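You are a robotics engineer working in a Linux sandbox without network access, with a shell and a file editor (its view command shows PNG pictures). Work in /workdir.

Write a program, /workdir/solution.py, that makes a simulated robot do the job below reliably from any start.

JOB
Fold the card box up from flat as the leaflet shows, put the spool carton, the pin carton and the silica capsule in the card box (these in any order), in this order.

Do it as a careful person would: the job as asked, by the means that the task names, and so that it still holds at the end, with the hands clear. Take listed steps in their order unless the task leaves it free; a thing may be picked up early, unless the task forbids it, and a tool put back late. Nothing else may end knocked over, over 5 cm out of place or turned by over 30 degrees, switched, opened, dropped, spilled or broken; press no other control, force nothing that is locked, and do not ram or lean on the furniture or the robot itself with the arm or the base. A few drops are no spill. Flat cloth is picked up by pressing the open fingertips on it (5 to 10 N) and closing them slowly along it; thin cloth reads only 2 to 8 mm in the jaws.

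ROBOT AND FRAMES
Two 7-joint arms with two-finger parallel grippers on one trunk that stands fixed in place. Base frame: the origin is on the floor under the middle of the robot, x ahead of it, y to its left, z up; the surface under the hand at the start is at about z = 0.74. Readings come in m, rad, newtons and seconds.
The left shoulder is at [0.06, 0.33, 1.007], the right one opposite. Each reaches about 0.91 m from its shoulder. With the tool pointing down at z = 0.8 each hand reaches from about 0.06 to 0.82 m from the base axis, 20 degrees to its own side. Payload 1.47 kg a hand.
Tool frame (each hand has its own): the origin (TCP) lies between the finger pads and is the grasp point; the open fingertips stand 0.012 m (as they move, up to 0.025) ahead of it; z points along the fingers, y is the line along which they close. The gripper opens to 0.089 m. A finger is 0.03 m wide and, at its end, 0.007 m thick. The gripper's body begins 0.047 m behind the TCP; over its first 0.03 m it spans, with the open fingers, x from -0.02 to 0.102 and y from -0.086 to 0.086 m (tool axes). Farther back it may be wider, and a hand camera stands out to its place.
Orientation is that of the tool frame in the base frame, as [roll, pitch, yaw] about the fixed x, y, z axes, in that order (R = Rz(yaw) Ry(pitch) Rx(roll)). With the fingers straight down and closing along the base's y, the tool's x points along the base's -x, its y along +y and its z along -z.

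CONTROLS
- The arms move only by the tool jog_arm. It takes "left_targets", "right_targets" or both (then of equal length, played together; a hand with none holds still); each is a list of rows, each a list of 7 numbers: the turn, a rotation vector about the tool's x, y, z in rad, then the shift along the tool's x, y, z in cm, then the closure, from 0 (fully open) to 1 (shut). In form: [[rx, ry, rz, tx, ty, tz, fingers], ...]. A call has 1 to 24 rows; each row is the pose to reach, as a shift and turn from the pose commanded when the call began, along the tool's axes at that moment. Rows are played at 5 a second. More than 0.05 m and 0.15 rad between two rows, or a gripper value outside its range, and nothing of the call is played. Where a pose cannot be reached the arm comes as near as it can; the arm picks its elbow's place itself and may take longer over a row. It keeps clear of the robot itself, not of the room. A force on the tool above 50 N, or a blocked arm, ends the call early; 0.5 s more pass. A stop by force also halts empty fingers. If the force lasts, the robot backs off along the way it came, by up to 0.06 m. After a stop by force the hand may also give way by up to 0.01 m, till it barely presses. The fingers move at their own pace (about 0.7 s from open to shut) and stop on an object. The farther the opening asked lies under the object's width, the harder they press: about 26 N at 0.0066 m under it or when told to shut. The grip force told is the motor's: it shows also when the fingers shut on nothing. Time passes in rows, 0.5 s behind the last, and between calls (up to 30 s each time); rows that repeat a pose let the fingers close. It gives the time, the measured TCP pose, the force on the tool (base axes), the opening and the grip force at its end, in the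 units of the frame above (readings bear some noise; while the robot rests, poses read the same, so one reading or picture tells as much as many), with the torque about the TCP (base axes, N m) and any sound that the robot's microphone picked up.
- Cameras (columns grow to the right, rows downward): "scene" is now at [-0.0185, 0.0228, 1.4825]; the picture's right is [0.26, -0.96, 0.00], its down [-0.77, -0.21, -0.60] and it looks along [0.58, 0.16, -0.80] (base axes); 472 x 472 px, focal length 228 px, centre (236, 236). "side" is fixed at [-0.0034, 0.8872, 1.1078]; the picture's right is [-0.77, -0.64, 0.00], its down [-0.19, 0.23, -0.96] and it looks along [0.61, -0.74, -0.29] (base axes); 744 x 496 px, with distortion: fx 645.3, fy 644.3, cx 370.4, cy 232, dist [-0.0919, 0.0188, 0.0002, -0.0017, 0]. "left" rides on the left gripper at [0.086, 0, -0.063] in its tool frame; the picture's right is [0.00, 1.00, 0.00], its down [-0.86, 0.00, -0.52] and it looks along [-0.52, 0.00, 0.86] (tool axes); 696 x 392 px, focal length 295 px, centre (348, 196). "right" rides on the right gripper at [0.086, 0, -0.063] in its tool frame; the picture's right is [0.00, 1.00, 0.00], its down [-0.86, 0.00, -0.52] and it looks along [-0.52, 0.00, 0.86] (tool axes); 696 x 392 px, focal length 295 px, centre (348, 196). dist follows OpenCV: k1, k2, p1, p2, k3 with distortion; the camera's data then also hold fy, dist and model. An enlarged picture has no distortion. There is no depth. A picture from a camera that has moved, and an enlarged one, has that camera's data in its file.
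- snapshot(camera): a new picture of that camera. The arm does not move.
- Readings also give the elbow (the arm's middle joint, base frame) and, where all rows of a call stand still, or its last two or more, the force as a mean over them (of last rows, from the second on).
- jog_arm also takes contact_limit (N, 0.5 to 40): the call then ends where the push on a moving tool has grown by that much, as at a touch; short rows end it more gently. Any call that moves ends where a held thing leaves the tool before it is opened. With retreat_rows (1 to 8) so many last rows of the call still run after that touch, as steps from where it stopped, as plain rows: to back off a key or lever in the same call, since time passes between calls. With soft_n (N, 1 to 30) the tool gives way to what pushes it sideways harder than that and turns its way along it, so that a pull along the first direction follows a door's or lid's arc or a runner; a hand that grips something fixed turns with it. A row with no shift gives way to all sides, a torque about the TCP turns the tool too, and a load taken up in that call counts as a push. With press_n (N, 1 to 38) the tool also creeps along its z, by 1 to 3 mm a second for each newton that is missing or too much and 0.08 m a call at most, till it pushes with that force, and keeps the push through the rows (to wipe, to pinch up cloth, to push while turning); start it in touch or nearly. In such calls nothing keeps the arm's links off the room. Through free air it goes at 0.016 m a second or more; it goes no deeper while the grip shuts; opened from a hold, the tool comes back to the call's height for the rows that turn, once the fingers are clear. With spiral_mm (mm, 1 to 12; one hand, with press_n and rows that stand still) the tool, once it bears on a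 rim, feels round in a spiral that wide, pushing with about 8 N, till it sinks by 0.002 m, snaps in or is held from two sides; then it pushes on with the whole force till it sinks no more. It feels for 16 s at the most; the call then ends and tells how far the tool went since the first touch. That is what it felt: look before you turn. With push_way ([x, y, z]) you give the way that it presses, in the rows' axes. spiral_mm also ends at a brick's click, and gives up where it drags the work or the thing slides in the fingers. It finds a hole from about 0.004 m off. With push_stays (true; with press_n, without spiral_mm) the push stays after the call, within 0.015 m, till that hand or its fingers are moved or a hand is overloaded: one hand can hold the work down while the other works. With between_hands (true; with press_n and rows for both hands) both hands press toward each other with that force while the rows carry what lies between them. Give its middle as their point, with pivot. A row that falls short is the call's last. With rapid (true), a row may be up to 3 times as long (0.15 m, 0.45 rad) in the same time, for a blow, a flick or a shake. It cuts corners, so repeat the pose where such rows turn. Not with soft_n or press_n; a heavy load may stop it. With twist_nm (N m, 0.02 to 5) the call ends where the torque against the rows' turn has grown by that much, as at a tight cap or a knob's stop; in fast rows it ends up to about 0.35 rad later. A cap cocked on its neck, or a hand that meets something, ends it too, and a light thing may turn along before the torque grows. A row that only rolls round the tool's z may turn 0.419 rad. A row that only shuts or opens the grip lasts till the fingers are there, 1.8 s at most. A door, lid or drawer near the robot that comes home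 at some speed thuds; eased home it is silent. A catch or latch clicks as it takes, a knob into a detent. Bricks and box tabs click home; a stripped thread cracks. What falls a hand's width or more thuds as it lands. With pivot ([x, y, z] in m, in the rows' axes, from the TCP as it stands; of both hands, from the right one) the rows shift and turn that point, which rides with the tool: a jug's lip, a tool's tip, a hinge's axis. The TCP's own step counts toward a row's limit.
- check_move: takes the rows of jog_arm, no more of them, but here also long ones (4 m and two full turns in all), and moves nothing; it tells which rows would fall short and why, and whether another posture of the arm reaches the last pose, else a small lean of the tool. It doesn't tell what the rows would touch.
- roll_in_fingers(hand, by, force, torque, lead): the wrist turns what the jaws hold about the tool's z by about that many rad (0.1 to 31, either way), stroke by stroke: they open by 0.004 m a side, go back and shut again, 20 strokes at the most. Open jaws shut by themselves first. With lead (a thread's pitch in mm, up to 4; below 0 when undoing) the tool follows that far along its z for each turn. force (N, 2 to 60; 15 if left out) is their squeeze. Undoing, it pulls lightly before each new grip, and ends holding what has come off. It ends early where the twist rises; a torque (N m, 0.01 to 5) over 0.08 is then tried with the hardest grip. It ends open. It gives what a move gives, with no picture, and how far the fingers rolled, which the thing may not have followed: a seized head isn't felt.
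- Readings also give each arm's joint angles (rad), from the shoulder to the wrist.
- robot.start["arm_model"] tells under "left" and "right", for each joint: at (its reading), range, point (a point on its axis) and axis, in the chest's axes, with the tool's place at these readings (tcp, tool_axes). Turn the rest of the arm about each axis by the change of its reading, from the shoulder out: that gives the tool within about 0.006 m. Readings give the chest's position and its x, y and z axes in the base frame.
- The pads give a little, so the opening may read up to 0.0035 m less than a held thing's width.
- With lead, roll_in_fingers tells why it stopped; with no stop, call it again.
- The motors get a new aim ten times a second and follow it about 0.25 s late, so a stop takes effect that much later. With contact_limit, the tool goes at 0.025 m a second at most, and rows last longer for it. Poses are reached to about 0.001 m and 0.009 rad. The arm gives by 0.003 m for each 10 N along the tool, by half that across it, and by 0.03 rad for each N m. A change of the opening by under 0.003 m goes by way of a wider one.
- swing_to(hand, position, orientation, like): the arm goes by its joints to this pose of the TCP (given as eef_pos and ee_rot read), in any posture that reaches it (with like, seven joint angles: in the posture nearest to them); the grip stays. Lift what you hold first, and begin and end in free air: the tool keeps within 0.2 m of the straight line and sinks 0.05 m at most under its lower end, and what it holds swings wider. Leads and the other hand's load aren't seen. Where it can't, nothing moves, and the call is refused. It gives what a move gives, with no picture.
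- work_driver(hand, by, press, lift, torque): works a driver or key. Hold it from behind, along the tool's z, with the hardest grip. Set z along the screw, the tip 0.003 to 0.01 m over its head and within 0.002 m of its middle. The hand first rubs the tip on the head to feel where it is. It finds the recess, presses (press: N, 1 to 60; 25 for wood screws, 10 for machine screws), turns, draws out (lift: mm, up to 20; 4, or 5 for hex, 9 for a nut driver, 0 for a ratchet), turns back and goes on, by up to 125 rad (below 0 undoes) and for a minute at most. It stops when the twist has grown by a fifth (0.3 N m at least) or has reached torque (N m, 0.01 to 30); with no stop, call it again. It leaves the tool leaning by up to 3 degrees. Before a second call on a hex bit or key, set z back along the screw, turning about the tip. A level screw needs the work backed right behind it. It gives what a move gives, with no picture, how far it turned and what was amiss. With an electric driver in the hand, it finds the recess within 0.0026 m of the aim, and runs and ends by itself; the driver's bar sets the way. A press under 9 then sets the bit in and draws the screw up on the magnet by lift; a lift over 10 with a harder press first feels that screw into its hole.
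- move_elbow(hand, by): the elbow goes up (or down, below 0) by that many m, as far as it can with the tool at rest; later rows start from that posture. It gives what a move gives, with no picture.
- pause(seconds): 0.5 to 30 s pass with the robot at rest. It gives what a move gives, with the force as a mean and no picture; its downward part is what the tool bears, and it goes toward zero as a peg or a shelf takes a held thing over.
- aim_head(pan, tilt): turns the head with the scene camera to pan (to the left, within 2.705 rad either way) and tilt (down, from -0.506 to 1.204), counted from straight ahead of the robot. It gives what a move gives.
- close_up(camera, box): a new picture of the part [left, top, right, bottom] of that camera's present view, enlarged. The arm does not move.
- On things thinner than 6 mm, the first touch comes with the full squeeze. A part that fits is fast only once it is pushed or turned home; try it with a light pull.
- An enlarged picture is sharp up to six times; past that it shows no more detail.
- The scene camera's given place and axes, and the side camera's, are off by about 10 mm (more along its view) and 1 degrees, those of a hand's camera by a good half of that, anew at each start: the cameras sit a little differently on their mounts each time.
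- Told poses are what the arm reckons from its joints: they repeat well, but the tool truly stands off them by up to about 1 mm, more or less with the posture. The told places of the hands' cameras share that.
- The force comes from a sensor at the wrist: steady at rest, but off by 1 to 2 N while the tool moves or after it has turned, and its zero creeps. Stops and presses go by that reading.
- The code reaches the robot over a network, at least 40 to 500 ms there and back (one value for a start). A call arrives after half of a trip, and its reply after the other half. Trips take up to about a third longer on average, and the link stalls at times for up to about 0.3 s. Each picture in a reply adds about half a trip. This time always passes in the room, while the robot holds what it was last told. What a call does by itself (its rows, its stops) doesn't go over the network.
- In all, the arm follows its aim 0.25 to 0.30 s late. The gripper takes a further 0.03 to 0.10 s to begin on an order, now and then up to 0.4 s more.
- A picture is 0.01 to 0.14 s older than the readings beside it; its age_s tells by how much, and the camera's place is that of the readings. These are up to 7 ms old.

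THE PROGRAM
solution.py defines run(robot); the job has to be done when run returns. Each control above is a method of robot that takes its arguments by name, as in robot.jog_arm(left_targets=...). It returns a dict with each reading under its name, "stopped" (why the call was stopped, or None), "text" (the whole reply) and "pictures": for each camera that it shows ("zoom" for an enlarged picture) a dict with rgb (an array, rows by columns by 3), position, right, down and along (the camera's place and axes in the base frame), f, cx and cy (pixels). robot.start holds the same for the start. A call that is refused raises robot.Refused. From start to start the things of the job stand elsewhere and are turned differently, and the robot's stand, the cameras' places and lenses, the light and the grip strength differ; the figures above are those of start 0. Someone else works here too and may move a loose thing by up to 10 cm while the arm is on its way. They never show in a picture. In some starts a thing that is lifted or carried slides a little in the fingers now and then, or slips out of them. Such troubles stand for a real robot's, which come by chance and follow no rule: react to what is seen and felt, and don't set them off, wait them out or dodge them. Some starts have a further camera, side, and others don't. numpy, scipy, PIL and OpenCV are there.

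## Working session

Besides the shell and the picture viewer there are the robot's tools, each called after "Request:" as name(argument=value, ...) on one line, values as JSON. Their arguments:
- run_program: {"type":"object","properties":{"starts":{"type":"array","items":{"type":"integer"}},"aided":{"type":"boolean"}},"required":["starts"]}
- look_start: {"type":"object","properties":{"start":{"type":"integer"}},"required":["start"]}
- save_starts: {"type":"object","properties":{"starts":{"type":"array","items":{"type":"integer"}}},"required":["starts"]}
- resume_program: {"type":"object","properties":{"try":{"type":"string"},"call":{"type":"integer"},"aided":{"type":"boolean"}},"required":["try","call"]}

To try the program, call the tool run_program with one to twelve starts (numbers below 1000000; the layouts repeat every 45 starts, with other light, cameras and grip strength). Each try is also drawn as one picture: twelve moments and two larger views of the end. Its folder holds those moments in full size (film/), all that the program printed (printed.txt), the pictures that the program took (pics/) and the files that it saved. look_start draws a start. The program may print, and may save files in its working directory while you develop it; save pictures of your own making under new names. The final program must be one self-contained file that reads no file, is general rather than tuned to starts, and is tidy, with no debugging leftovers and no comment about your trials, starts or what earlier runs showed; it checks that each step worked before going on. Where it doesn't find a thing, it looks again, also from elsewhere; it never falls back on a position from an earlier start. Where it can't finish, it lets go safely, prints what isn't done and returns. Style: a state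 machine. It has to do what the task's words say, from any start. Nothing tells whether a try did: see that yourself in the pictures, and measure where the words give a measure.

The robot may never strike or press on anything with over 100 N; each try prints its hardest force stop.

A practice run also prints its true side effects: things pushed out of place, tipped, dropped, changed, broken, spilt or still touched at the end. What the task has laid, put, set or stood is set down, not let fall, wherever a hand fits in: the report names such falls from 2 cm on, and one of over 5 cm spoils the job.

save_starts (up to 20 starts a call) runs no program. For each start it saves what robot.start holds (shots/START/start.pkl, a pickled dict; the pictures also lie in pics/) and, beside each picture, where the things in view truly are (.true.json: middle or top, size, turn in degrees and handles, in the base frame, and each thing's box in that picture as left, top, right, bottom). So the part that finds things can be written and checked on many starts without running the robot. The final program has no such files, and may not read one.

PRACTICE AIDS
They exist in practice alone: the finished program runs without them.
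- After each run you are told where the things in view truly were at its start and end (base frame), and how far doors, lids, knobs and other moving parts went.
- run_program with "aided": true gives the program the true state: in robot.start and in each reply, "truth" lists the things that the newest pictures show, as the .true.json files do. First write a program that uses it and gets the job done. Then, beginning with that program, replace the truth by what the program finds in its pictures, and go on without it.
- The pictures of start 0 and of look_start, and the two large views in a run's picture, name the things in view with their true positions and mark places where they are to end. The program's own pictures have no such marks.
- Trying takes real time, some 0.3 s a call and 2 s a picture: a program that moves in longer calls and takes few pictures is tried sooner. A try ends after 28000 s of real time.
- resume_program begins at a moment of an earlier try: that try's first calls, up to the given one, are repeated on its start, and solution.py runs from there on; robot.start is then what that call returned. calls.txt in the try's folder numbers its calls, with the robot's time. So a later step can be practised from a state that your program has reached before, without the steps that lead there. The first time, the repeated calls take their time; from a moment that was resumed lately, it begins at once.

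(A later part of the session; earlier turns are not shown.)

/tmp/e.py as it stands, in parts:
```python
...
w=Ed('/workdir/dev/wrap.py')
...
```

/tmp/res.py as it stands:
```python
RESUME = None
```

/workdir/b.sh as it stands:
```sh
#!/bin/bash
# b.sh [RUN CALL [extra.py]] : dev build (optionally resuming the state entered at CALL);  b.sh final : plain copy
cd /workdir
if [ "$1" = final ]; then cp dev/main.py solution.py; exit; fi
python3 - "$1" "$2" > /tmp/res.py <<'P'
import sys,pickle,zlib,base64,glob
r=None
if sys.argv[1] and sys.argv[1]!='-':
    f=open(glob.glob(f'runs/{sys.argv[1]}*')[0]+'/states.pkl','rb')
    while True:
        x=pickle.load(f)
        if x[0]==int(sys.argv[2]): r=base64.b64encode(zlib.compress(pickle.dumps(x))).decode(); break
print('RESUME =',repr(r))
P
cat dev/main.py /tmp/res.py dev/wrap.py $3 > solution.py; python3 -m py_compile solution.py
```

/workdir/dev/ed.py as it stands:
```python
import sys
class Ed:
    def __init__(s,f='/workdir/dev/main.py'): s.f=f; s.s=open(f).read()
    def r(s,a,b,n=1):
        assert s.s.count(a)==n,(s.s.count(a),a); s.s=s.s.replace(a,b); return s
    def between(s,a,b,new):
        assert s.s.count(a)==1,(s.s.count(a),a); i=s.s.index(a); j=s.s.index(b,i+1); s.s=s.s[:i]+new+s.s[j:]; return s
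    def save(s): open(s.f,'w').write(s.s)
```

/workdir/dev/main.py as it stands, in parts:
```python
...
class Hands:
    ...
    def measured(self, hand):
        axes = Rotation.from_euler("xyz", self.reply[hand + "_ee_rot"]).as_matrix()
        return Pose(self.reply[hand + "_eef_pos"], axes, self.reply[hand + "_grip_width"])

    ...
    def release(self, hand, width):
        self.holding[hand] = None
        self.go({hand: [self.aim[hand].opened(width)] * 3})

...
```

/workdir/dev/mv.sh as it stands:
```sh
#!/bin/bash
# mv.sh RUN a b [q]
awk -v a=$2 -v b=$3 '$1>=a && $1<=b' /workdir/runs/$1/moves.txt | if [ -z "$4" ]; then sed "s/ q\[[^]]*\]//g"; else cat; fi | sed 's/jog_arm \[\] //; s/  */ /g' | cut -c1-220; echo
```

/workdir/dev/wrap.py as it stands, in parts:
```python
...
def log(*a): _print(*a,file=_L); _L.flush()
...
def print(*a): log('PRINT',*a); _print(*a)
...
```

View /workdir/runs/040_start7662/film.png

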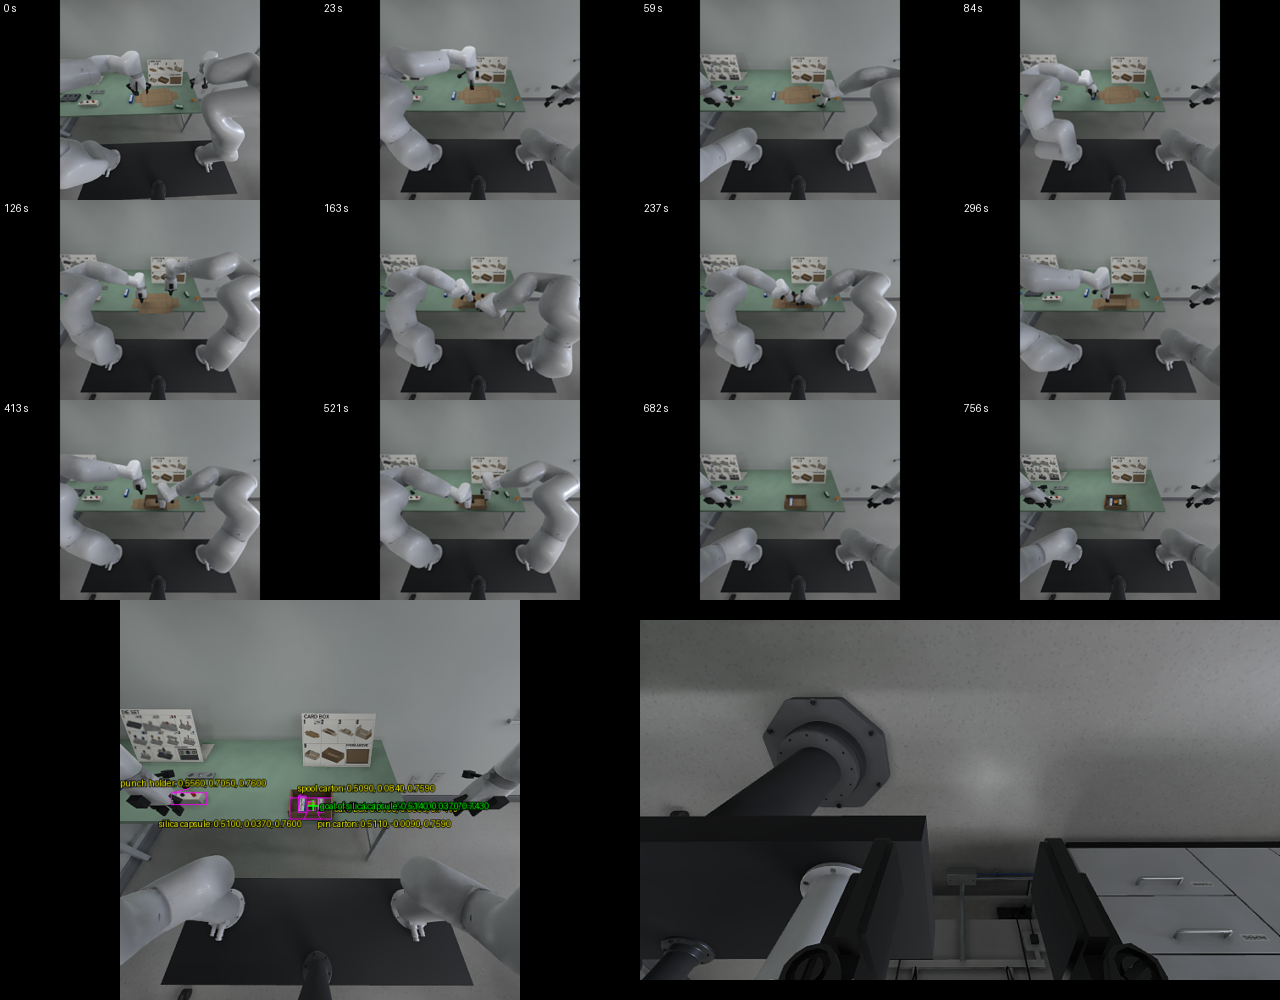

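```bash
cd /workdir && sed -n '/STATE raise_end/,/STATE pack/p' runs/040_start7662/log.txt | cut -c1-230; dev/mv.sh 040_start7662 252 296 | cut -c1-150
```

```text
[219] t=413 STATE raise_end clicks 0
  [222] obs [0.0, 0.0] 0.2s (0.508,0.038,0.2) Wf=88 Wb=89 Elf=88 Elb=90 Erf=87 Erb=92
  [231] obs [0.0, 0.0] 0.4s (0.509,0.037,0.3) Wf=89 Wb=89 Elf=88 Elb=90 Ol=48 Erf=88 Erb=92
[231] t=434 STATE raise_end clicks 0
  [238] obs [0.0, 0.0] 0.2s (0.509,0.037,0.5) Wf=89 Wb=87 Elf=88 Elb=90 Ol=48 Erf=88 Erb=92
  [243] obs [0.0, 0.0] 0.3s (0.508,0.037,0.3) Wf=88 Wb=90 Elf=88 Elb=90 Ol=47 Erf=88 Erb=93
  [252] obs [0.3, 0.0] 0.3s (0.508,0.036,0.3) Wf=87 Wb=89 Elf=88 Elb=90 Ol=47 Erf=88 Erb=93 Or=49
[252] t=475 STATE raise_end clicks 0
[252] t=475 STATE roll_end clicks 0
  [255] obs [0.3, 0.0] 0.4s (0.508,0.037,0.3) Wf=87 Wb=89 Elf=88 Elb=90 Ol=47 Erf=88 Erb=92 Or=48
  [268] obs [0.0, 0.0] 0.3s (0.508,0.036,0.3) Wf=88 Wb=90 Elf=88 Elb=90 Ol=47 Erf=86 Erb=92 Or=90 Tr=90 Ir=90
  [277] obs [0.0, 0.0] 0.3s (0.508,0.036,0.3) Wf=88 Wb=90 Elf=88 Elb=90 Ol=46 Erf=86 Erb=92 Or=90 Tr=89 Ir=90
[277] t=525 STATE roll_end clicks 0
  [280] obs [0.0, 0.0] 0.3s (0.508,0.036,0.3) Wf=88 Wb=90 Elf=88 Elb=90 Ol=46 Erf=86 Erb=92 Or=90 Tr=88 Ir=90
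   ![282] jog_arm ['stopped in row 24 (right hand): the held thing left the tool; the commanded pose is now the measured one']
   ![285] jog_arm ['heard: click, click']
  [291] obs [0.0, 0.0] 0.2s (0.508,0.035,0.3) Wf=88 Wb=90 Elf=88 Elb=90 Ol=46 Erf=86 Erb=92 Or=90 Tr=90 Ir=90
  [300] obs [0.0, 0.0] 0.3s (0.508,0.035,0.3) Wf=88 Wb=89 Elf=88 Elb=90 Ol=46 Erf=86 Erb=92 Or=90 Tr=89 Ir=90
[300] t=564 STATE roll_end clicks 0
  [307] obs [0.0, 0.0] 0.4s (0.507,0.035,0.4) Wf=88 Wb=87 Elf=88 Elb=88 Ol=47 Erf=85 Erb=92 Or=90 Tr=90 Ir=90
  [312] obs [0.0, 0.0] 0.3s (0.507,0.037,0.2) Wf=89 Wb=89 Elf=88 Elb=89 Ol=47 Erf=84 Erb=92 Or=90 Tr=90 Ir=90
  [325] obs [0.0, 0.0] 0.4s (0.507,0.037,0.3) Wf=89 Wb=88 Elf=86 Elb=89 Ol=90 Tl=89 Il=90 Erf=82 Erb=92 Or=89 Tr=90 Ir=90
   ![327] jog_arm ['heard: click, click']
  [334] obs [0.0, 0.0] 0.3s (0.507,0.037,0.3) Wf=89 Wb=88 Elf=85 Elb=89 Ol=90 Tl=89 Il=90 Erf=81 Erb=92 Or=90 Tr=90 Ir=90
[334] t=635 STATE roll_end clicks 0
[334] t=635 STATE pack clicks 0
253 477.3 swing_to r [ 0.5191 -0.0882 0.9102] F[-0.1 -0.1 0.2] w0.0000
256 480.6 swing_to r [ 0.5092 -0.2387 0.9239] F[-0.5 0.2 0.2] w0.0000
257 486.1 r [ 0.5088 -0.14 0.858 ] F[-0.1 -0.2 -0.7] w0.0000
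258 492.2 r [ 0.509 -0.0626 0.8045] F[-0.4 0.2 3. ] w0.0745
259 497.2 r [ 0.5087 -0.0675 0.7875] F[-0.5 1.7 1. ] w0.0151
260 498.7 r [ 0.5087 -0.0684 0.7872] F[ 0.5 -1.5 0.7] w0.0092
261 500.1 r [ 0.5087 -0.0684 0.7873] F[ 0.8 -2.1 0.5] w0.0092
262 501.8 r [ 0.5096 -0.068 0.7868] F[-3.7 -4.8 13.3] w0.0092
263 503.0 r [ 0.5082 -0.0673 0.7812] F[-0.7 0.8 0. ] w0.0120
264 504.5 r [ 0.5087 -0.0682 0.7825] F[-0.1 0.4 -0.1] w0.0300
265 506.3 r [ 0.5084 -0.0686 0.91 ] F[ 0. -0.1 0.1] w0.0300
266 507.5 swing_to r [ 0.5184 -0.0879 0.9098] F[-0.5 0.1 0. ] w0.0300
269 512.6 r [ 0.5084 -0.0674 0.8321] F[-0.3 -0.2 0.5] w0.0000
270 515.0 r [ 0.507 -0.0686 0.8297] F[ 3.2 1.6 11.5] w0.0000
271 516.7 r [ 0.5067 -0.0687 0.8296] F[ 4.1 1.9 18.2] w0.0000
272 518.1 r [ 0.5067 -0.0687 0.8295] F[ 2.3 0.7 21.4] w0.0000
273 520.8 pause l [0.4398 0.0966 0.7904] F[-0.1 -0.6 -1. ] w0.0028 | r [ 0.5067 -0.0687 0.8295] F[ 2.1 0.6 21.7] w0.0000
274 522.3 r [ 0.4999 -0.0729 0.9102] F[-0.1 0. 0.6] w0.0000
275 525.1 swing_to r [ 0.5186 -0.0888 0.91 ] F[-0.5 0.1 0.4] w0.0000
278 527.0 swing_to r [ 0.5187 -0.0887 0.9101] F[-0.4 0.1 0. ] w0.0000
281 529.6 swing_to r [ 0.509 -0.057 0.9072] F[0. 0. 0.6] w0.0000
282 535.6 r [ 0.5087 -0.0688 0.7867] F[0.2 0.2 0.4] w0.0143
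283 537.4 r [ 0.5087 -0.0689 0.7867] F[0.1 0.2 0. ] w0.0092
284 538.7 r [ 0.5087 -0.0692 0.7867] F[ 0.2 0. -0.1] w0.0095
285 540.5 r [ 0.5098 -0.0685 0.7839] F[-1.8 -1.7 8.1] w0.0095
286 541.6 r [ 0.5084 -0.0686 0.7812] F[-0.2 -0.1 0.1] w0.0120
287 543.1 r [ 0.5084 -0.0686 0.7812] F[ 0. -0.2 0.2] w0.0300
288 545.1 r [ 0.5095 -0.0688 0.9102] F[ 0.4 0. -0.1] w0.0300
289 546.5 swing_to r [ 0.5188 -0.0891 0.9108] F[-0.3 0.1 0.6] w0.0300
292 551.3 r [ 0.5086 -0.0682 0.8323] F[-0.2 0.4 0.4] w0.0000
293 553.7 r [ 0.5066 -0.0698 0.8286] F[ 2.4 1.1 10.4] w0.0000
294 555.4 r [ 0.5061 -0.0697 0.8276] F[ 4.8 2.9 16. ] w0.0000
295 556.8 r [ 0.506 -0.0696 0.8273] F[ 2.5 1.3 21.1] w0.0000
296 559.5 pause l [0.4399 0.0962 0.7904] F[-0.6 -0.1 -0.6] w0.0028 | r [ 0.506 -0.0696 0.8273] F[ 2.4 1.6 21.2] w0.0000
```

```bash
cd /workdir && sed -n '/STATE roll_end/,/STATE pack/p' runs/040_start8570/log.txt | cut -c1-230; dev/mv.sh 040_start8570 268 316 | cut -c1-150
```

```text
[237] t=447 STATE roll_end clicks 0
  [240] obs [0.0, 0.0] 0.3s (0.515,0.054,-0.6) Wf=88 Wb=88 Elf=88 Elb=91 Ol=49 Erf=86 Erb=90 Or=49
   ![248] jog_arm ['heard: click, click']
  [253] obs [0.0, 0.0] 0.3s (0.515,0.055,-0.4) Wf=88 Wb=88 Elf=88 Elb=91 Ol=49 Erf=86 Erb=90 Or=88 Tr=89 Ir=90
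  [262] obs [0.0, 0.0] 0.3s (0.515,0.055,-0.4) Wf=88 Wb=88 Elf=88 Elb=91 Ol=49 Erf=86 Erb=90 Or=88 Tr=89 Ir=90
[262] t=495 STATE roll_end clicks 0
  [269] obs [0.0, 0.0] 0.4s (0.515,0.055,-0.4) Wf=89 Wb=88 Elf=88 Elb=94 Ol=50 Erf=85 Erb=90 Or=88 Tr=89 Ir=90
  [274] obs [0.1, 0.0] 0.4s (0.516,0.054,-0.5) Wf=89 Wb=89 Elf=88 Elb=93 Ol=47 Erf=83 Erb=90 Or=89 Tr=90 Ir=90
  [287] obs [0.0, 0.0] 0.3s (0.516,0.053,-0.4) Wf=89 Wb=89 Elf=88 Elb=93 Ol=89 Tl=89 Il=90 Erf=84 Erb=90 Or=90 Tr=90 Ir=90
  [296] obs [0.0, 0.0] 0.4s (0.516,0.052,-0.4) Wf=89 Wb=89 Elf=88 Elb=93 Ol=89 Tl=89 Il=90 Erf=84 Erb=90 Or=90 Tr=90 Ir=90
[296] t=563 STATE roll_end clicks 0
  [299] obs [0.0, 0.0] 0.2s (0.516,0.052,-0.4) Wf=89 Wb=89 Elf=88 Elb=93 Ol=89 Tl=88 Il=90 Erf=84 Erb=90 Or=90 Tr=90 Ir=90
   ![301] jog_arm ['stopped in row 24 (left hand): the held thing left the tool; the commanded pose is now the measured one']
  [310] obs [0.0, 0.0] 0.3s (0.516,0.052,-0.4) Wf=89 Wb=89 Elf=88 Elb=93 Ol=89 Tl=89 Il=90 Erf=85 Erb=90 Or=90 Tr=90 Ir=90
   ![312] jog_arm ['heard: click, click']
  [319] obs [0.0, 0.0] 0.3s (0.516,0.052,-0.4) Wf=89 Wb=89 Elf=88 Elb=93 Ol=89 Tl=89 Il=90 Erf=84 Erb=90 Or=90 Tr=90 Ir=90
[319] t=600 STATE roll_end clicks 0
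[319] t=600 STATE pack clicks 0
270 512.2 r [ 0.4465 -0.0041 0.7899] F[0. 0.3 0.2] w0.0052
271 513.9 r [ 0.4465 -0.004 0.7901] F[-0.2 0.3 0.7] w0.0027
272 516.6 swing_to l [0.5265 0.182 0.9098] F[-0.4 0.1 0.2] w0.0300
275 520.3 swing_to l [0.519 0.3291 0.9243] F[ 0. -0.5 0. ] w0.0300
276 525.8 l [0.5181 0.2308 0.8577] F[-0.3 0.2 -0.3] w0.0000
277 531.8 l [0.5177 0.1528 0.8046] F[-0.4 -0.1 2. ] w0.0744
278 536.8 l [0.5171 0.158 0.7877] F[-1.2 -1.6 0.8] w0.0144
279 538.4 l [0.5177 0.1587 0.7872] F[-0.3 1.2 0. ] w0.0092
280 539.7 l [0.5177 0.1587 0.7872] F[-0.1 1.9 0. ] w0.0092
281 541.4 l [0.5182 0.1583 0.7871] F[-4.5 3.9 13.2] w0.0092
282 542.5 l [0.5176 0.1584 0.7816] F[-0.5 0.7 -0.6] w0.0116
283 543.9 l [0.5176 0.1584 0.7817] F[-0.2 -0.2 -0.2] w0.0296
284 545.6 l [0.517 0.1586 0.9099] F[-0.1 -0.2 -0.2] w0.0296
285 546.7 swing_to l [0.5276 0.1781 0.9103] F[ 0. -0.1 -0.3] w0.0296
288 551.4 l [0.5173 0.1559 0.8326] F[-0.3 -0.1 1.5] w0.0000
289 553.7 l [0.5168 0.1563 0.8321] F[ 2.5 -0.6 14.8] w0.0000
290 555.2 l [0.5166 0.1564 0.8321] F[ 4.1 -1.3 18.6] w0.0000
291 556.4 l [0.5165 0.1563 0.832 ] F[ 1.2 -0.1 24.6] w0.0000
292 559.1 pause l [0.5165 0.1563 0.832 ] F[ 1.1 -0.1 24.6] w0.0000 | r [ 0.4465 -0.0042 0.7899] F[0.9 1.1 0.2] w0.0027
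293 560.6 l [0.5082 0.1594 0.9099] F[-0.1 0.4 -0.1] w0.0000
294 563.3 swing_to l [0.5274 0.1771 0.91 ] F[-0.7 -0.3 0.1] w0.0000
297 565.1 swing_to l [0.5273 0.1771 0.91 ] F[-0.7 0. -0.2] w0.0000
300 567.5 swing_to l [0.5174 0.1466 0.9066] F[-0.5 -0.3 -0.5] w0.0000
301 573.4 l [0.5173 0.1576 0.7866] F[-0.5 1.3 -0.2] w0.0108
302 575.1 l [0.5173 0.158 0.7866] F[-0.2 2.1 0. ] w0.0092
303 576.4 l [0.5173 0.158 0.7866] F[-0.2 2.3 -0.1] w0.0092
304 578.1 l [0.5181 0.1579 0.7866] F[-4.4 3.8 12.8] w0.0092
305 579.1 l [0.517 0.1578 0.7812] F[-0.4 0.6 -0.3] w0.0124
306 580.6 l [0.517 0.1578 0.7813] F[-0.2 -0.2 0.1] w0.0304
307 582.3 l [0.5164 0.1582 0.9097] F[-0.6 -0.3 -0.2] w0.0304
308 583.4 swing_to l [0.5275 0.1772 0.9097] F[-0.4 -0.1 0.1] w0.0304
311 588.1 l [0.5168 0.1558 0.8327] F[-0.6 0.1 0. ] w0.0000
312 590.4 l [0.5158 0.1557 0.8312] F[ 3.8 -0.4 13.2] w0.0000
313 591.9 l [0.5157 0.1556 0.8302] F[ 4.8 -1. 18. ] w0.0000
314 593.1 l [0.5156 0.1556 0.83 ] F[ 2.7 -1.6 22.2] w0.0000
315 595.8 pause l [0.5155 0.1556 0.83 ] F[ 2.3 -1.5 22.5] w0.0000 | r [ 0.4464 -0.0044 0.79 ] F[0.3 1.6 0.2] w0.0027
316 597.3 l [0.5076 0.1593 0.91 ] F[-0.2 0.3 -0.2] w0.0000
```

```bash
cd /workdir && cat > dev/clicks.py <<'E'
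import glob,re,sys
for d in sorted(sum((glob.glob(f'runs/{p}*') for p in sys.argv[1:]),[])):
    try: L=open(d+'/log.txt').read().splitlines(); M={int(l.split()[0]):l for l in open(d+'/moves.txt')}
    except: continue
    st=[(int(m[1]),m[2]) for l in L if (m:=re.match(r'\[(\d+)\].*STATE (\w+)',l))]
    cl=[int(re.search(r'\[(\d+)\]',l)[1]) for l in L if 'heard: click' in l]
    for (a,n),(b,_) in zip(st,st[1:]):
        if n!='roll_end' or a==b: continue
        ps=[i for i in range(a+1,b+1) if i in M and ' pause' in M[i]]
        if not ps: print(d,a,'no press'); continue
        sq=[i for i in range(a+1,b+1) if i in M and re.search(r'w0\.009\d',M[i]) and 'jog' in M[i]]
        g=lambda i:re.sub(r'\s+',' ',re.search(r'[lr] \[.*? w[\d.]+',M[i])[0])
        c=[('sq+%d'%(i-sq[0]) if i<sq[0]+6 else 'press') for i in cl if a<i<=b]
        ob=[l for l in L if (m:=re.match(r'\s+\[(\d+)\] obs',l)) and a<int(m[1])<sq[0]][-1]
        print(d[5:],a,c or 'NONE',g(sq[0]+2),'| top',g(ps[0]-1).split(']')[0][-7:],*re.findall(r'W[fb]=\S+',ob))
E
python3 dev/clicks.py 032 033 034 035 036 037 040 | cut -c1-150
```

```text
032_start10 270 ['press'] r [ 0.4086 -0.064 0.7863] F[-4.3 -4.5 13.5] w0.0092 | top  0.8301 Wf=88/88 Wb=88/88
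032_start10 295 ['press'] l [0.4038 0.1454 0.7864] F[-6. 0.1 14.8] w0.0092 | top  0.8297 Wf=89/88 Wb=89/88
032_start15 237 ['sq+2'] r [ 0.5074 -0.0664 0.7849] F[-2.7 -2. 9. ] w0.0096 | top  0.8305 Wf=88/88 Wb=90/88
032_start15 262 ['sq+2'] l [0.5092 0.1408 0.7844] F[-2.4 2.2 7.6] w0.0096 | top  0.8298 Wf=88/88 Wb=88/88
032_start28 265 ['sq+2'] r [ 0.4725 -0.0758 0.7842] F[-1. -2.2 7.1] w0.0097 | top  0.8296 Wf=88/88 Wb=87/88
032_start28 290 ['sq+2'] l [0.4698 0.1336 0.7838] F[-2. -0.2 7.2] w0.0097 | top  0.8301 Wf=89/88 Wb=89/88
032_start44 253 ['sq+2'] r [ 0.4697 -0.0673 0.784 ] F[-1.2 -2.3 6.9] w0.0097 | top  0.8306 Wf=88/88 Wb=89/88
032_start44 278 ['sq+2'] l [0.4663 0.1416 0.7835] F[-1.1 2.2 7.6] w0.0097 | top  0.8294 Wf=89/88 Wb=89/88
033_start1003 221 ['sq+2'] r [ 0.5128 -0.0644 0.7845] F[-1.9 -2.4 6.4] w0.0096 | top  0.8297 Wf=88/88 Wb=89/88
033_start1003 246 ['sq+2'] l [0.5083 0.1445 0.7835] F[-1.7 -0.4 6.9] w0.0096 | top  0.829  Wf=88/88 Wb=88/88
033_start1038 236 ['sq+2'] r [ 0.4205 -0.0629 0.783 ] F[ 0. -0.1 6.5] w0.0096 | top  0.8296 Wf=87/88 Wb=88/88
033_start1038 261 ['sq+2'] l [0.4176 0.1477 0.7843] F[-2.7 -1.9 7.6] w0.0096 | top  0.8299 Wf=88/88 Wb=88/88
033_start2021 219 ['sq+2'] r [ 0.5194 -0.1203 0.7847] F[-1.3 -2.5 7.8] w0.0097 | top  0.8302 Wf=88/88 Wb=88/88
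033_start2021 244 ['sq+2'] l [0.5199 0.088 0.7835] F[-2.7 -2.7 7.6] w0.0097 | top 4 0.83  Wf=88/88 Wb=88/87
033_start3029 281 ['sq+2'] r [ 0.5147 -0.0206 0.7824] F[ 0.1 -1.3 4.2] w0.0097 | top  0.8296 Wf=88/88 Wb=88/88
033_start3029 306 ['sq+2'] l [0.5183 0.1883 0.783 ] F[1. 0.6 3.9] w0.0097 | top  0.8302 Wf=90/88 Wb=90/88
033_start4034 252 ['press'] r [ 0.4148 -0.0716 0.7866] F[-3.5 -5.4 15.4] w0.0091 | top  0.8295 Wf=88/88 Wb=88/88
033_start4034 277 ['press'] l [0.4105 0.1379 0.7864] F[-5.5 3.3 14.3] w0.0091 | top 9 0.83  Wf=88/88 Wb=88/88
033_start5011 236 ['sq+2'] r [ 0.4636 -0.0549 0.7848] F[-2.4 -3.4 10. ] w0.0096 | top  0.8301 Wf=88/88 Wb=89/88
033_start5011 261 ['press'] l [0.4602 0.1533 0.7872] F[-3.7 3.8 15. ] w0.0092 | top  0.8301 Wf=89/88 Wb=89/87
034_start17 259 ['sq+3'] r [ 0.4251 -0.0249 0.7848] F[-2.8 0.6 8.9] w0.0095 | top  0.8304 Wf=88/88 Wb=88/88
034_start17 284 ['press'] l [0.4239 0.184 0.7865] F[-6.3 3.9 16.9] w0.0091 | top  0.8293 Wf=88/88 Wb=88/87
034_start21 219 ['press'] r [ 0.4223 -0.0703 0.7865] F[-3.7 -2. 13.5] w0.0093 | top  0.8297 Wf=88/88 Wb=88/88
034_start21 244 ['press'] l [0.4206 0.1378 0.7865] F[-5.8 3.1 15.8] w0.0096 | top  0.8297 Wf=88/88 Wb=88/88
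034_start3 236 ['press'] r [ 0.4095 -0.0636 0.7869] F[-3.2 -5.3 14.7] w0.0092 | top  0.8298 Wf=87/88 Wb=88/88
034_start3 260 ['sq+2'] l [0.4094 0.1456 0.7838] F[-1.5 2.7 7.6] w0.0095 | top  0.8295 Wf=89/88 Wb=88/87
034_start34 253 ['press'] r [ 0.4666 -0.068 0.7868] F[-4.2 -3. 12. ] w0.0097 | top  0.8305 Wf=88/88 Wb=89/88
034_start34 278 ['sq+2'] l [0.4569 0.141 0.784 ] F[-2.3 2. 7.7] w0.0097 | top  0.8296 Wf=88/88 Wb=89/87
035_start17 276 ['press'] r [ 0.4255 -0.0675 0.7853] F[-3.6 0.5 10.8] w0.0091 | top  0.8304 Wf=88/88 Wb=88/88
035_start17 301 ['press'] l [0.4227 0.1413 0.7863] F[-4.1 4.4 15.9] w0.0091 | top  0.8294 Wf=89/88 Wb=88/88
035_start2 237 ['sq+2'] r [ 0.5161 -0.0666 0.7839] F[-1.5 -2.4 6.7] w0.0097 | top  0.8296 Wf=88/88 Wb=89/88
035_start2 262 ['sq+2'] l [0.5132 0.1432 0.784 ] F[-2. -1.2 6.4] w0.0097 | top  0.8295 Wf=88/88 Wb=89/88
035_start21 219 ['sq+2'] r [ 0.4225 -0.0724 0.7838] F[-2.1 -1.1 7.4] w0.0096 | top  0.8299 Wf=88/88 Wb=88/88
035_start21 243 ['sq+2'] l [0.4193 0.1361 0.7842] F[-1.6 0.1 7.9] w0.0096 | top  0.8298 Wf=88/88 Wb=88/88
035_start3 236 ['sq+2'] r [ 0.4103 -0.0628 0.7848] F[-1.5 -3.1 10.2] w0.0095 | top  0.8297 Wf=88/88 Wb=89/88
035_start3 261 ['press'] l [0.4097 0.1463 0.7872] F[-5.6 5.3 16.9] w0.0092 | top  0.8294 Wf=89/88 Wb=88/88
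035_start31 236 ['sq+0'] r [ 0.3612 -0.0606 0.7842] F[-1.1 -3.7 8.5] w0.0097 | top  0.8299 Wf=86/88 Wb=89/88
035_start31 261 ['sq+2'] l [0.3521 0.148 0.7845] F[-3.1 0.4 11.1] w0.0097 | top  0.8295 Wf=86/88 Wb=88/88
035_start34 253 ['press'] r [ 0.4687 -0.0643 0.7864] F[-3.9 -4.9 13.9] w0.0092 | top  0.8309 Wf=88/88 Wb=89/88
035_start34 278 ['sq+2'] l [0.4654 0.1436 0.7842] F[-1.8 2.8 8.6] w0.0097 | top  0.8294 Wf=88/88 Wb=89/88
036_start17 259 ['press'] r [ 0.4255 -0.0247 0.7841] F[-2.8 0.8 7.9] w0.0095 | top  0.8303 Wf=88/88 Wb=88/88
036_start17 284 ['press'] l [0.4216 0.1844 0.7864] F[-5.9 3.7 15.3] w0.0095 | top  0.8293 Wf=89/88 Wb=88/87
036_start3029 298 ['sq+2'] r [ 0.5145 -0.0189 0.7828] F[-0.5 0.4 4.3] w0.0097 | top  0.8295 Wf=87/88 Wb=88/88
036_start3029 323 ['sq+2'] l [0.5176 0.1906 0.7829] F[1.1 0.4 4.1] w0.0097 | top  0.8305 Wf=89/88 Wb=89/88
036_start31 236 ['sq+0'] r [ 0.3602 -0.0595 0.7858] F[-2.2 -4.5 11.4] w0.0097 | top  0.8299 Wf=86/88 Wb=88/88
036_start31 261 ['sq+2'] l [0.3515 0.1499 0.7831] F[-2.4 -2.1 7.9] w0.0097 | top  0.8296 Wf=86/88 Wb=88/88
036_start34 253 ['sq+3'] r [ 0.4688 -0.0659 0.7874] F[-0.1 -1.5 -0.5] w0.0092 | top  0.8307 Wf=88/88 Wb=89/88
036_start34 278 ['press'] l [0.4612 0.1413 0.7869] F[-4.1 4.2 14.7] w0.0097 | top  0.8295 Wf=88/88 Wb=89/88
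037_start17 270 ['sq+0'] r [ 0.4244 -0.0249 0.7838] F[-1.4 -0.4 6.7] w0.0095 | top  0.8303 Wf=88/88 Wb=88/88
037_start17 294 ['sq+2'] l [0.4239 0.184 0.7845] F[-2.4 2.6 10. ] w0.0095 | top  0.8293 Wf=88/88 Wb=88/88
037_start3029 266 ['sq+2'] r [ 0.5161 -0.0218 0.7832] F[0.3 0.9 5.1] w0.0097 | top  0.8295 Wf=88/88 Wb=88/88
037_start3029 291 ['sq+2'] l [0.5185 0.188 0.7826] F[0.7 0.7 4.1] w0.0097 | top  0.8305 Wf=89/88 Wb=89/87
037_start34 253 ['press'] r [ 0.4668 -0.0644 0.7873] F[-4.1 -4.2 14.1] w0.0092 | top  0.8307 Wf=88/88 Wb=88/88
037_start34 278 ['sq+2'] l [0.4607 0.1429 0.7843] F[-2. 3. 8.2] w0.0097 | top  0.8294 Wf=88/88 Wb=89/87
040_start5899 237 ['sq+2'] r [ 0.4106 -0.1178 0.7848] F[-1.5 -5.3 11.1] w0.0097 | top  0.8301 Wf=88 Wb=89
040_start5899 261 ['sq+2'] l [0.4044 0.0903 0.7851] F[-1.8 1. 8.7] w0.0097 | top  0.8297 Wf=89 Wb=89
040_start6306 242 ['sq+2'] r [ 0.4147 -0.0249 0.783 ] F[-1.8 0.9 6.4] w0.0096 | top  0.8301 Wf=89 Wb=89
040_start6306 266 ['sq+2'] l [0.4132 0.1857 0.7831] F[-0.7 -1.1 5.6] w0.0096 | top  0.8299 Wf=88 Wb=89
040_start6758 253 ['sq+2'] r [ 0.4137 -0.0627 0.7825] F[ 0.2 -0.9 3.5] w0.0096 | top  0.8299 Wf=87 Wb=88
040_start6758 277 ['sq+2'] l [0.4118 0.1466 0.7824] F[0.5 2.3 4.1] w0.0096 | top  0.8302 Wf=89 Wb=89
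040_start7209 236 ['press'] r [ 0.4646 -0.0557 0.7864] F[-4.6 -2.4 12.1] w0.0091 | top  0.8294 Wf=89 Wb=88
040_start7209 261 ['sq+2'] l [0.457 0.1539 0.7827] F[-1.6 -2. 5.8] w0.0097 | top  0.8297 Wf=89 Wb=89
040_start7662 252 NONE r [ 0.5096 -0.068 0.7868] F[-3.7 -4.8 13.3] w0.0092 | top  0.8295 Wf=87 Wb=89
040_start7662 277 ['sq+2'] r [ 0.5098 -0.0685 0.7839] F[-1.8 -1.7 8.1] w0.0095 | top  0.8273 Wf=88 Wb=90
040_start7662 300 ['press'] l [0.5073 0.1409 0.786 ] F[-3.4 1.6 11.2] w0.0092 | top  0.8296 Wf=89 Wb=89
040_start8118 237 ['sq+2'] r [ 0.5157 -0.0761 0.7846] F[-1.1 -2.4 6.8] w0.0096 | top  0.8298 Wf=88 Wb=89
040_start8118 262 ['press'] l [0.5099 0.1328 0.7861] F[-3.1 0.1 10.8] w0.0092 | top  0.8299 Wf=89 Wb=88
040_start8570 237 ['sq+3'] r [ 0.5147 -0.0501 0.7837] F[-2.2 1.6 5.6] w0.0096 | top  0.8299 Wf=88 Wb=88
040_start8570 262 NONE l [0.5182 0.1583 0.7871] F[-4.5 3.9 13.2] w0.0092 | top  0.832  Wf=89 Wb=89
040_start8570 296 ['press'] l [0.5181 0.1579 0.7866] F[-4.4 3.8 12.8] w0.0092 | top 6 0.83  Wf=89 Wb=89
040_start9023 236 ['sq+2'] r [ 0.509 -0.0413 0.785 ] F[-2.3 -1.2 7.7] w0.0095 | top  0.8298 Wf=89 Wb=89
040_start9023 262 ['sq+2'] l [0.5082 0.1677 0.7842] F[-1.6 2.6 7.3] w0.0095 | top  0.8295 Wf=88 Wb=88
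040_start9474 235 ['press'] r [ 0.4584 -0.0673 0.7852] F[-2.3 -3. 9.8] w0.0096 | top  0.8294 Wf=88 Wb=88
040_start9474 260 ['sq+2'] l [0.4566 0.1421 0.786 ] F[-3.2 4.2 11.8] w0.0096 | top 1 0.83  Wf=89 Wb=88
```

```bash
cd /workdir && for s in 7662 8570 9023 8118; do grep press_n runs/040_start$s/moves.txt | tail -1 | sed 's/q\[[^]]*\]//g' | cut -c1-200; done; cat dev/vw.py | head -30; python3 dev/vw.py 040_start7662 p 2 392 267 276 290 299
```

```text
77 122.5 jog_arm ['press_n'] l [0.5087 0.1731 0.7693] F[ 1.4 -0.2  5.8] w0.0000  | r [ 0.5059 -0.1024  0.7669] F[ 2.6 -1.7  5.9] w0.0000 
62 96.3 jog_arm ['press_n'] l [0.5102 0.1924 0.7695] F[-4.5  0.5  8.5] w0.0000  | r [ 0.5061 -0.083   0.7695] F[ 2.3 -0.6  5.2] w0.0000 
62 105.3 jog_arm ['press_n'] l [0.5062 0.2036 0.7694] F[ 1.8 -0.6  6.4] w0.0000  | r [ 0.5081 -0.0728  0.7696] F[ 1.6 -4.7  7.6] w0.0000 
62 93.7 jog_arm ['press_n'] l [0.509  0.1636 0.7693] F[1.9 0.9 5.3] w0.0000  | r [ 0.5079 -0.1117  0.7693] F[2.2 0.1 5. ] w0.0000 
"""offline view tools: load(run) -> list of dicts; mk(d) -> View; draw(d, box)"""
import sys,pickle,glob,cv2,numpy as np
sys.path.insert(0,'/workdir/dev')
import main as M
def load(run):
    f=open(glob.glob(f'/workdir/runs/{run}')[0]+'/views.pkl','rb'); out=[]
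    while True:
        try: out.append(pickle.load(f))
        except Exception: return out
def mk(d):
    c=M.Camera(0.02,0.015); c.error=d['error'].copy(); c.table_colour=d['colour'].copy(); c.table_light=d.get('tl',4.8)
    p=dict(d); p['rgb']=cv2.imdecode(d['png'],1); v=M.View(c,p,[f for h in d['hands'].values() for f in M.Pose(*h).fingers()]); v.rgb=p['rgb']; return v
def draw(d,box=None,masks=True):
    v=mk(d); im=v.rgb[...,::-1].copy()
    box=box or (M.Box(d['true']) if d['true'] else d['box'] and M.Box(d['box']))
    m=np.zeros_like(im); m[v.card>0.5]=(60,120,200); m[v.table]=(120,120,120)
    if box:
        s=v.silhouette(box.folded('solid')); cs=cv2.findContours(s,cv2.RETR_LIST,cv2.CHAIN_APPROX_NONE)[0]
        cv2.drawContours(m,cs,-1,(0,255,0),1)
    cv2.putText(im,f"{d['n']} {d['cam']} {d['state']}",(5,18),0,0.6,(0,0,255),2)
    return np.hstack([im,m]) if masks else im
def grid(ims,cols,h=None):
    h=h or max(i.shape[0] for i in ims); ims=[cv2.resize(i,(int(i.shape[1]*h/i.shape[0]),h),interpolation=cv2.INTER_AREA) for i in ims]
    rows=[np.hstack(ims[i:i+cols]) for i in range(0,len(ims),cols)]; W=max(r.shape[1] for r in rows)
    return np.vstack([np.pad(r,((0,0),(0,W-r.shape[1]),(0,0))) for r in rows])
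if __name__=='__main__':
    # vw.py RUN m|p cols height n1 n2 ...
    D=load(sys.argv[1]); ns=list(map(int,sys.argv[5:]))
    cv2.imwrite('/workdir/dev/m.png',grid([draw(d,masks=sys.argv[2]=='m') for d in D if d['n'] in ns],int(sys.argv[3]),int(sys.argv[4])))
```

View /workdir/dev/m.png

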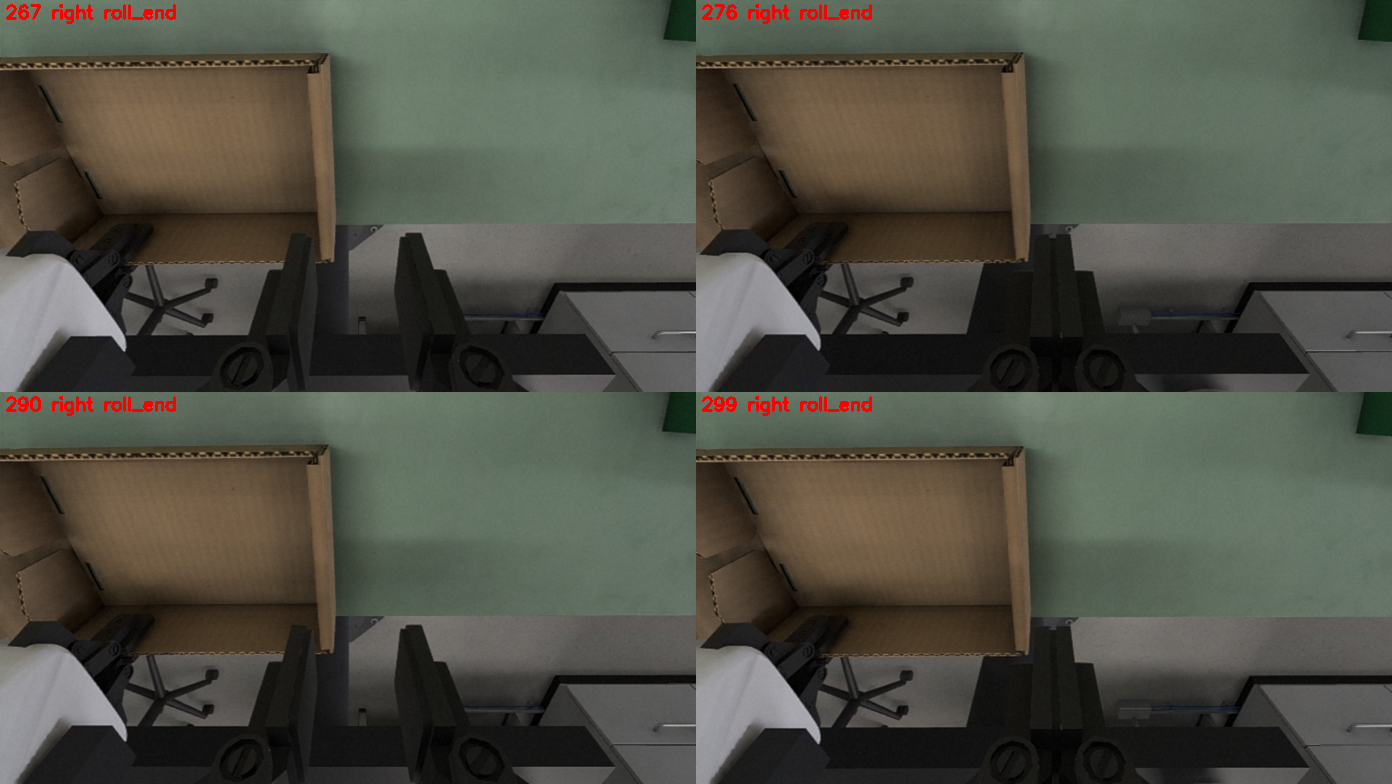

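```bash
cd /workdir && python3 - <<'E'
import sys; sys.path.insert(0,'dev')
from ed import Ed
Ed().r('''        hooked = box["outer", end] >= 80
        if hooked:
''','''        if box["outer", end] >= 80:
''').r('''        flush = hands.measured(hand).place[2] < top.place[2] - 0.001
''','').r(''' >= 80 and (hands.clicks or (hooked and flush)):''',''' >= 80 and hands.clicks:''').r('hands.release(hand, 0.0075)','hands.release(hand, 0.008)').r('"roll_end": 7','"roll_end": 10').save()
E
./b.sh; python3 -c "
print([l+45*k for l,k in zip([25,26,27,30,33,35,37,40,43],range(220,400,11))])"
```

```text
[9925, 10421, 10917, 11415, 11913, 12410, 12907, 13405, 13903]
```

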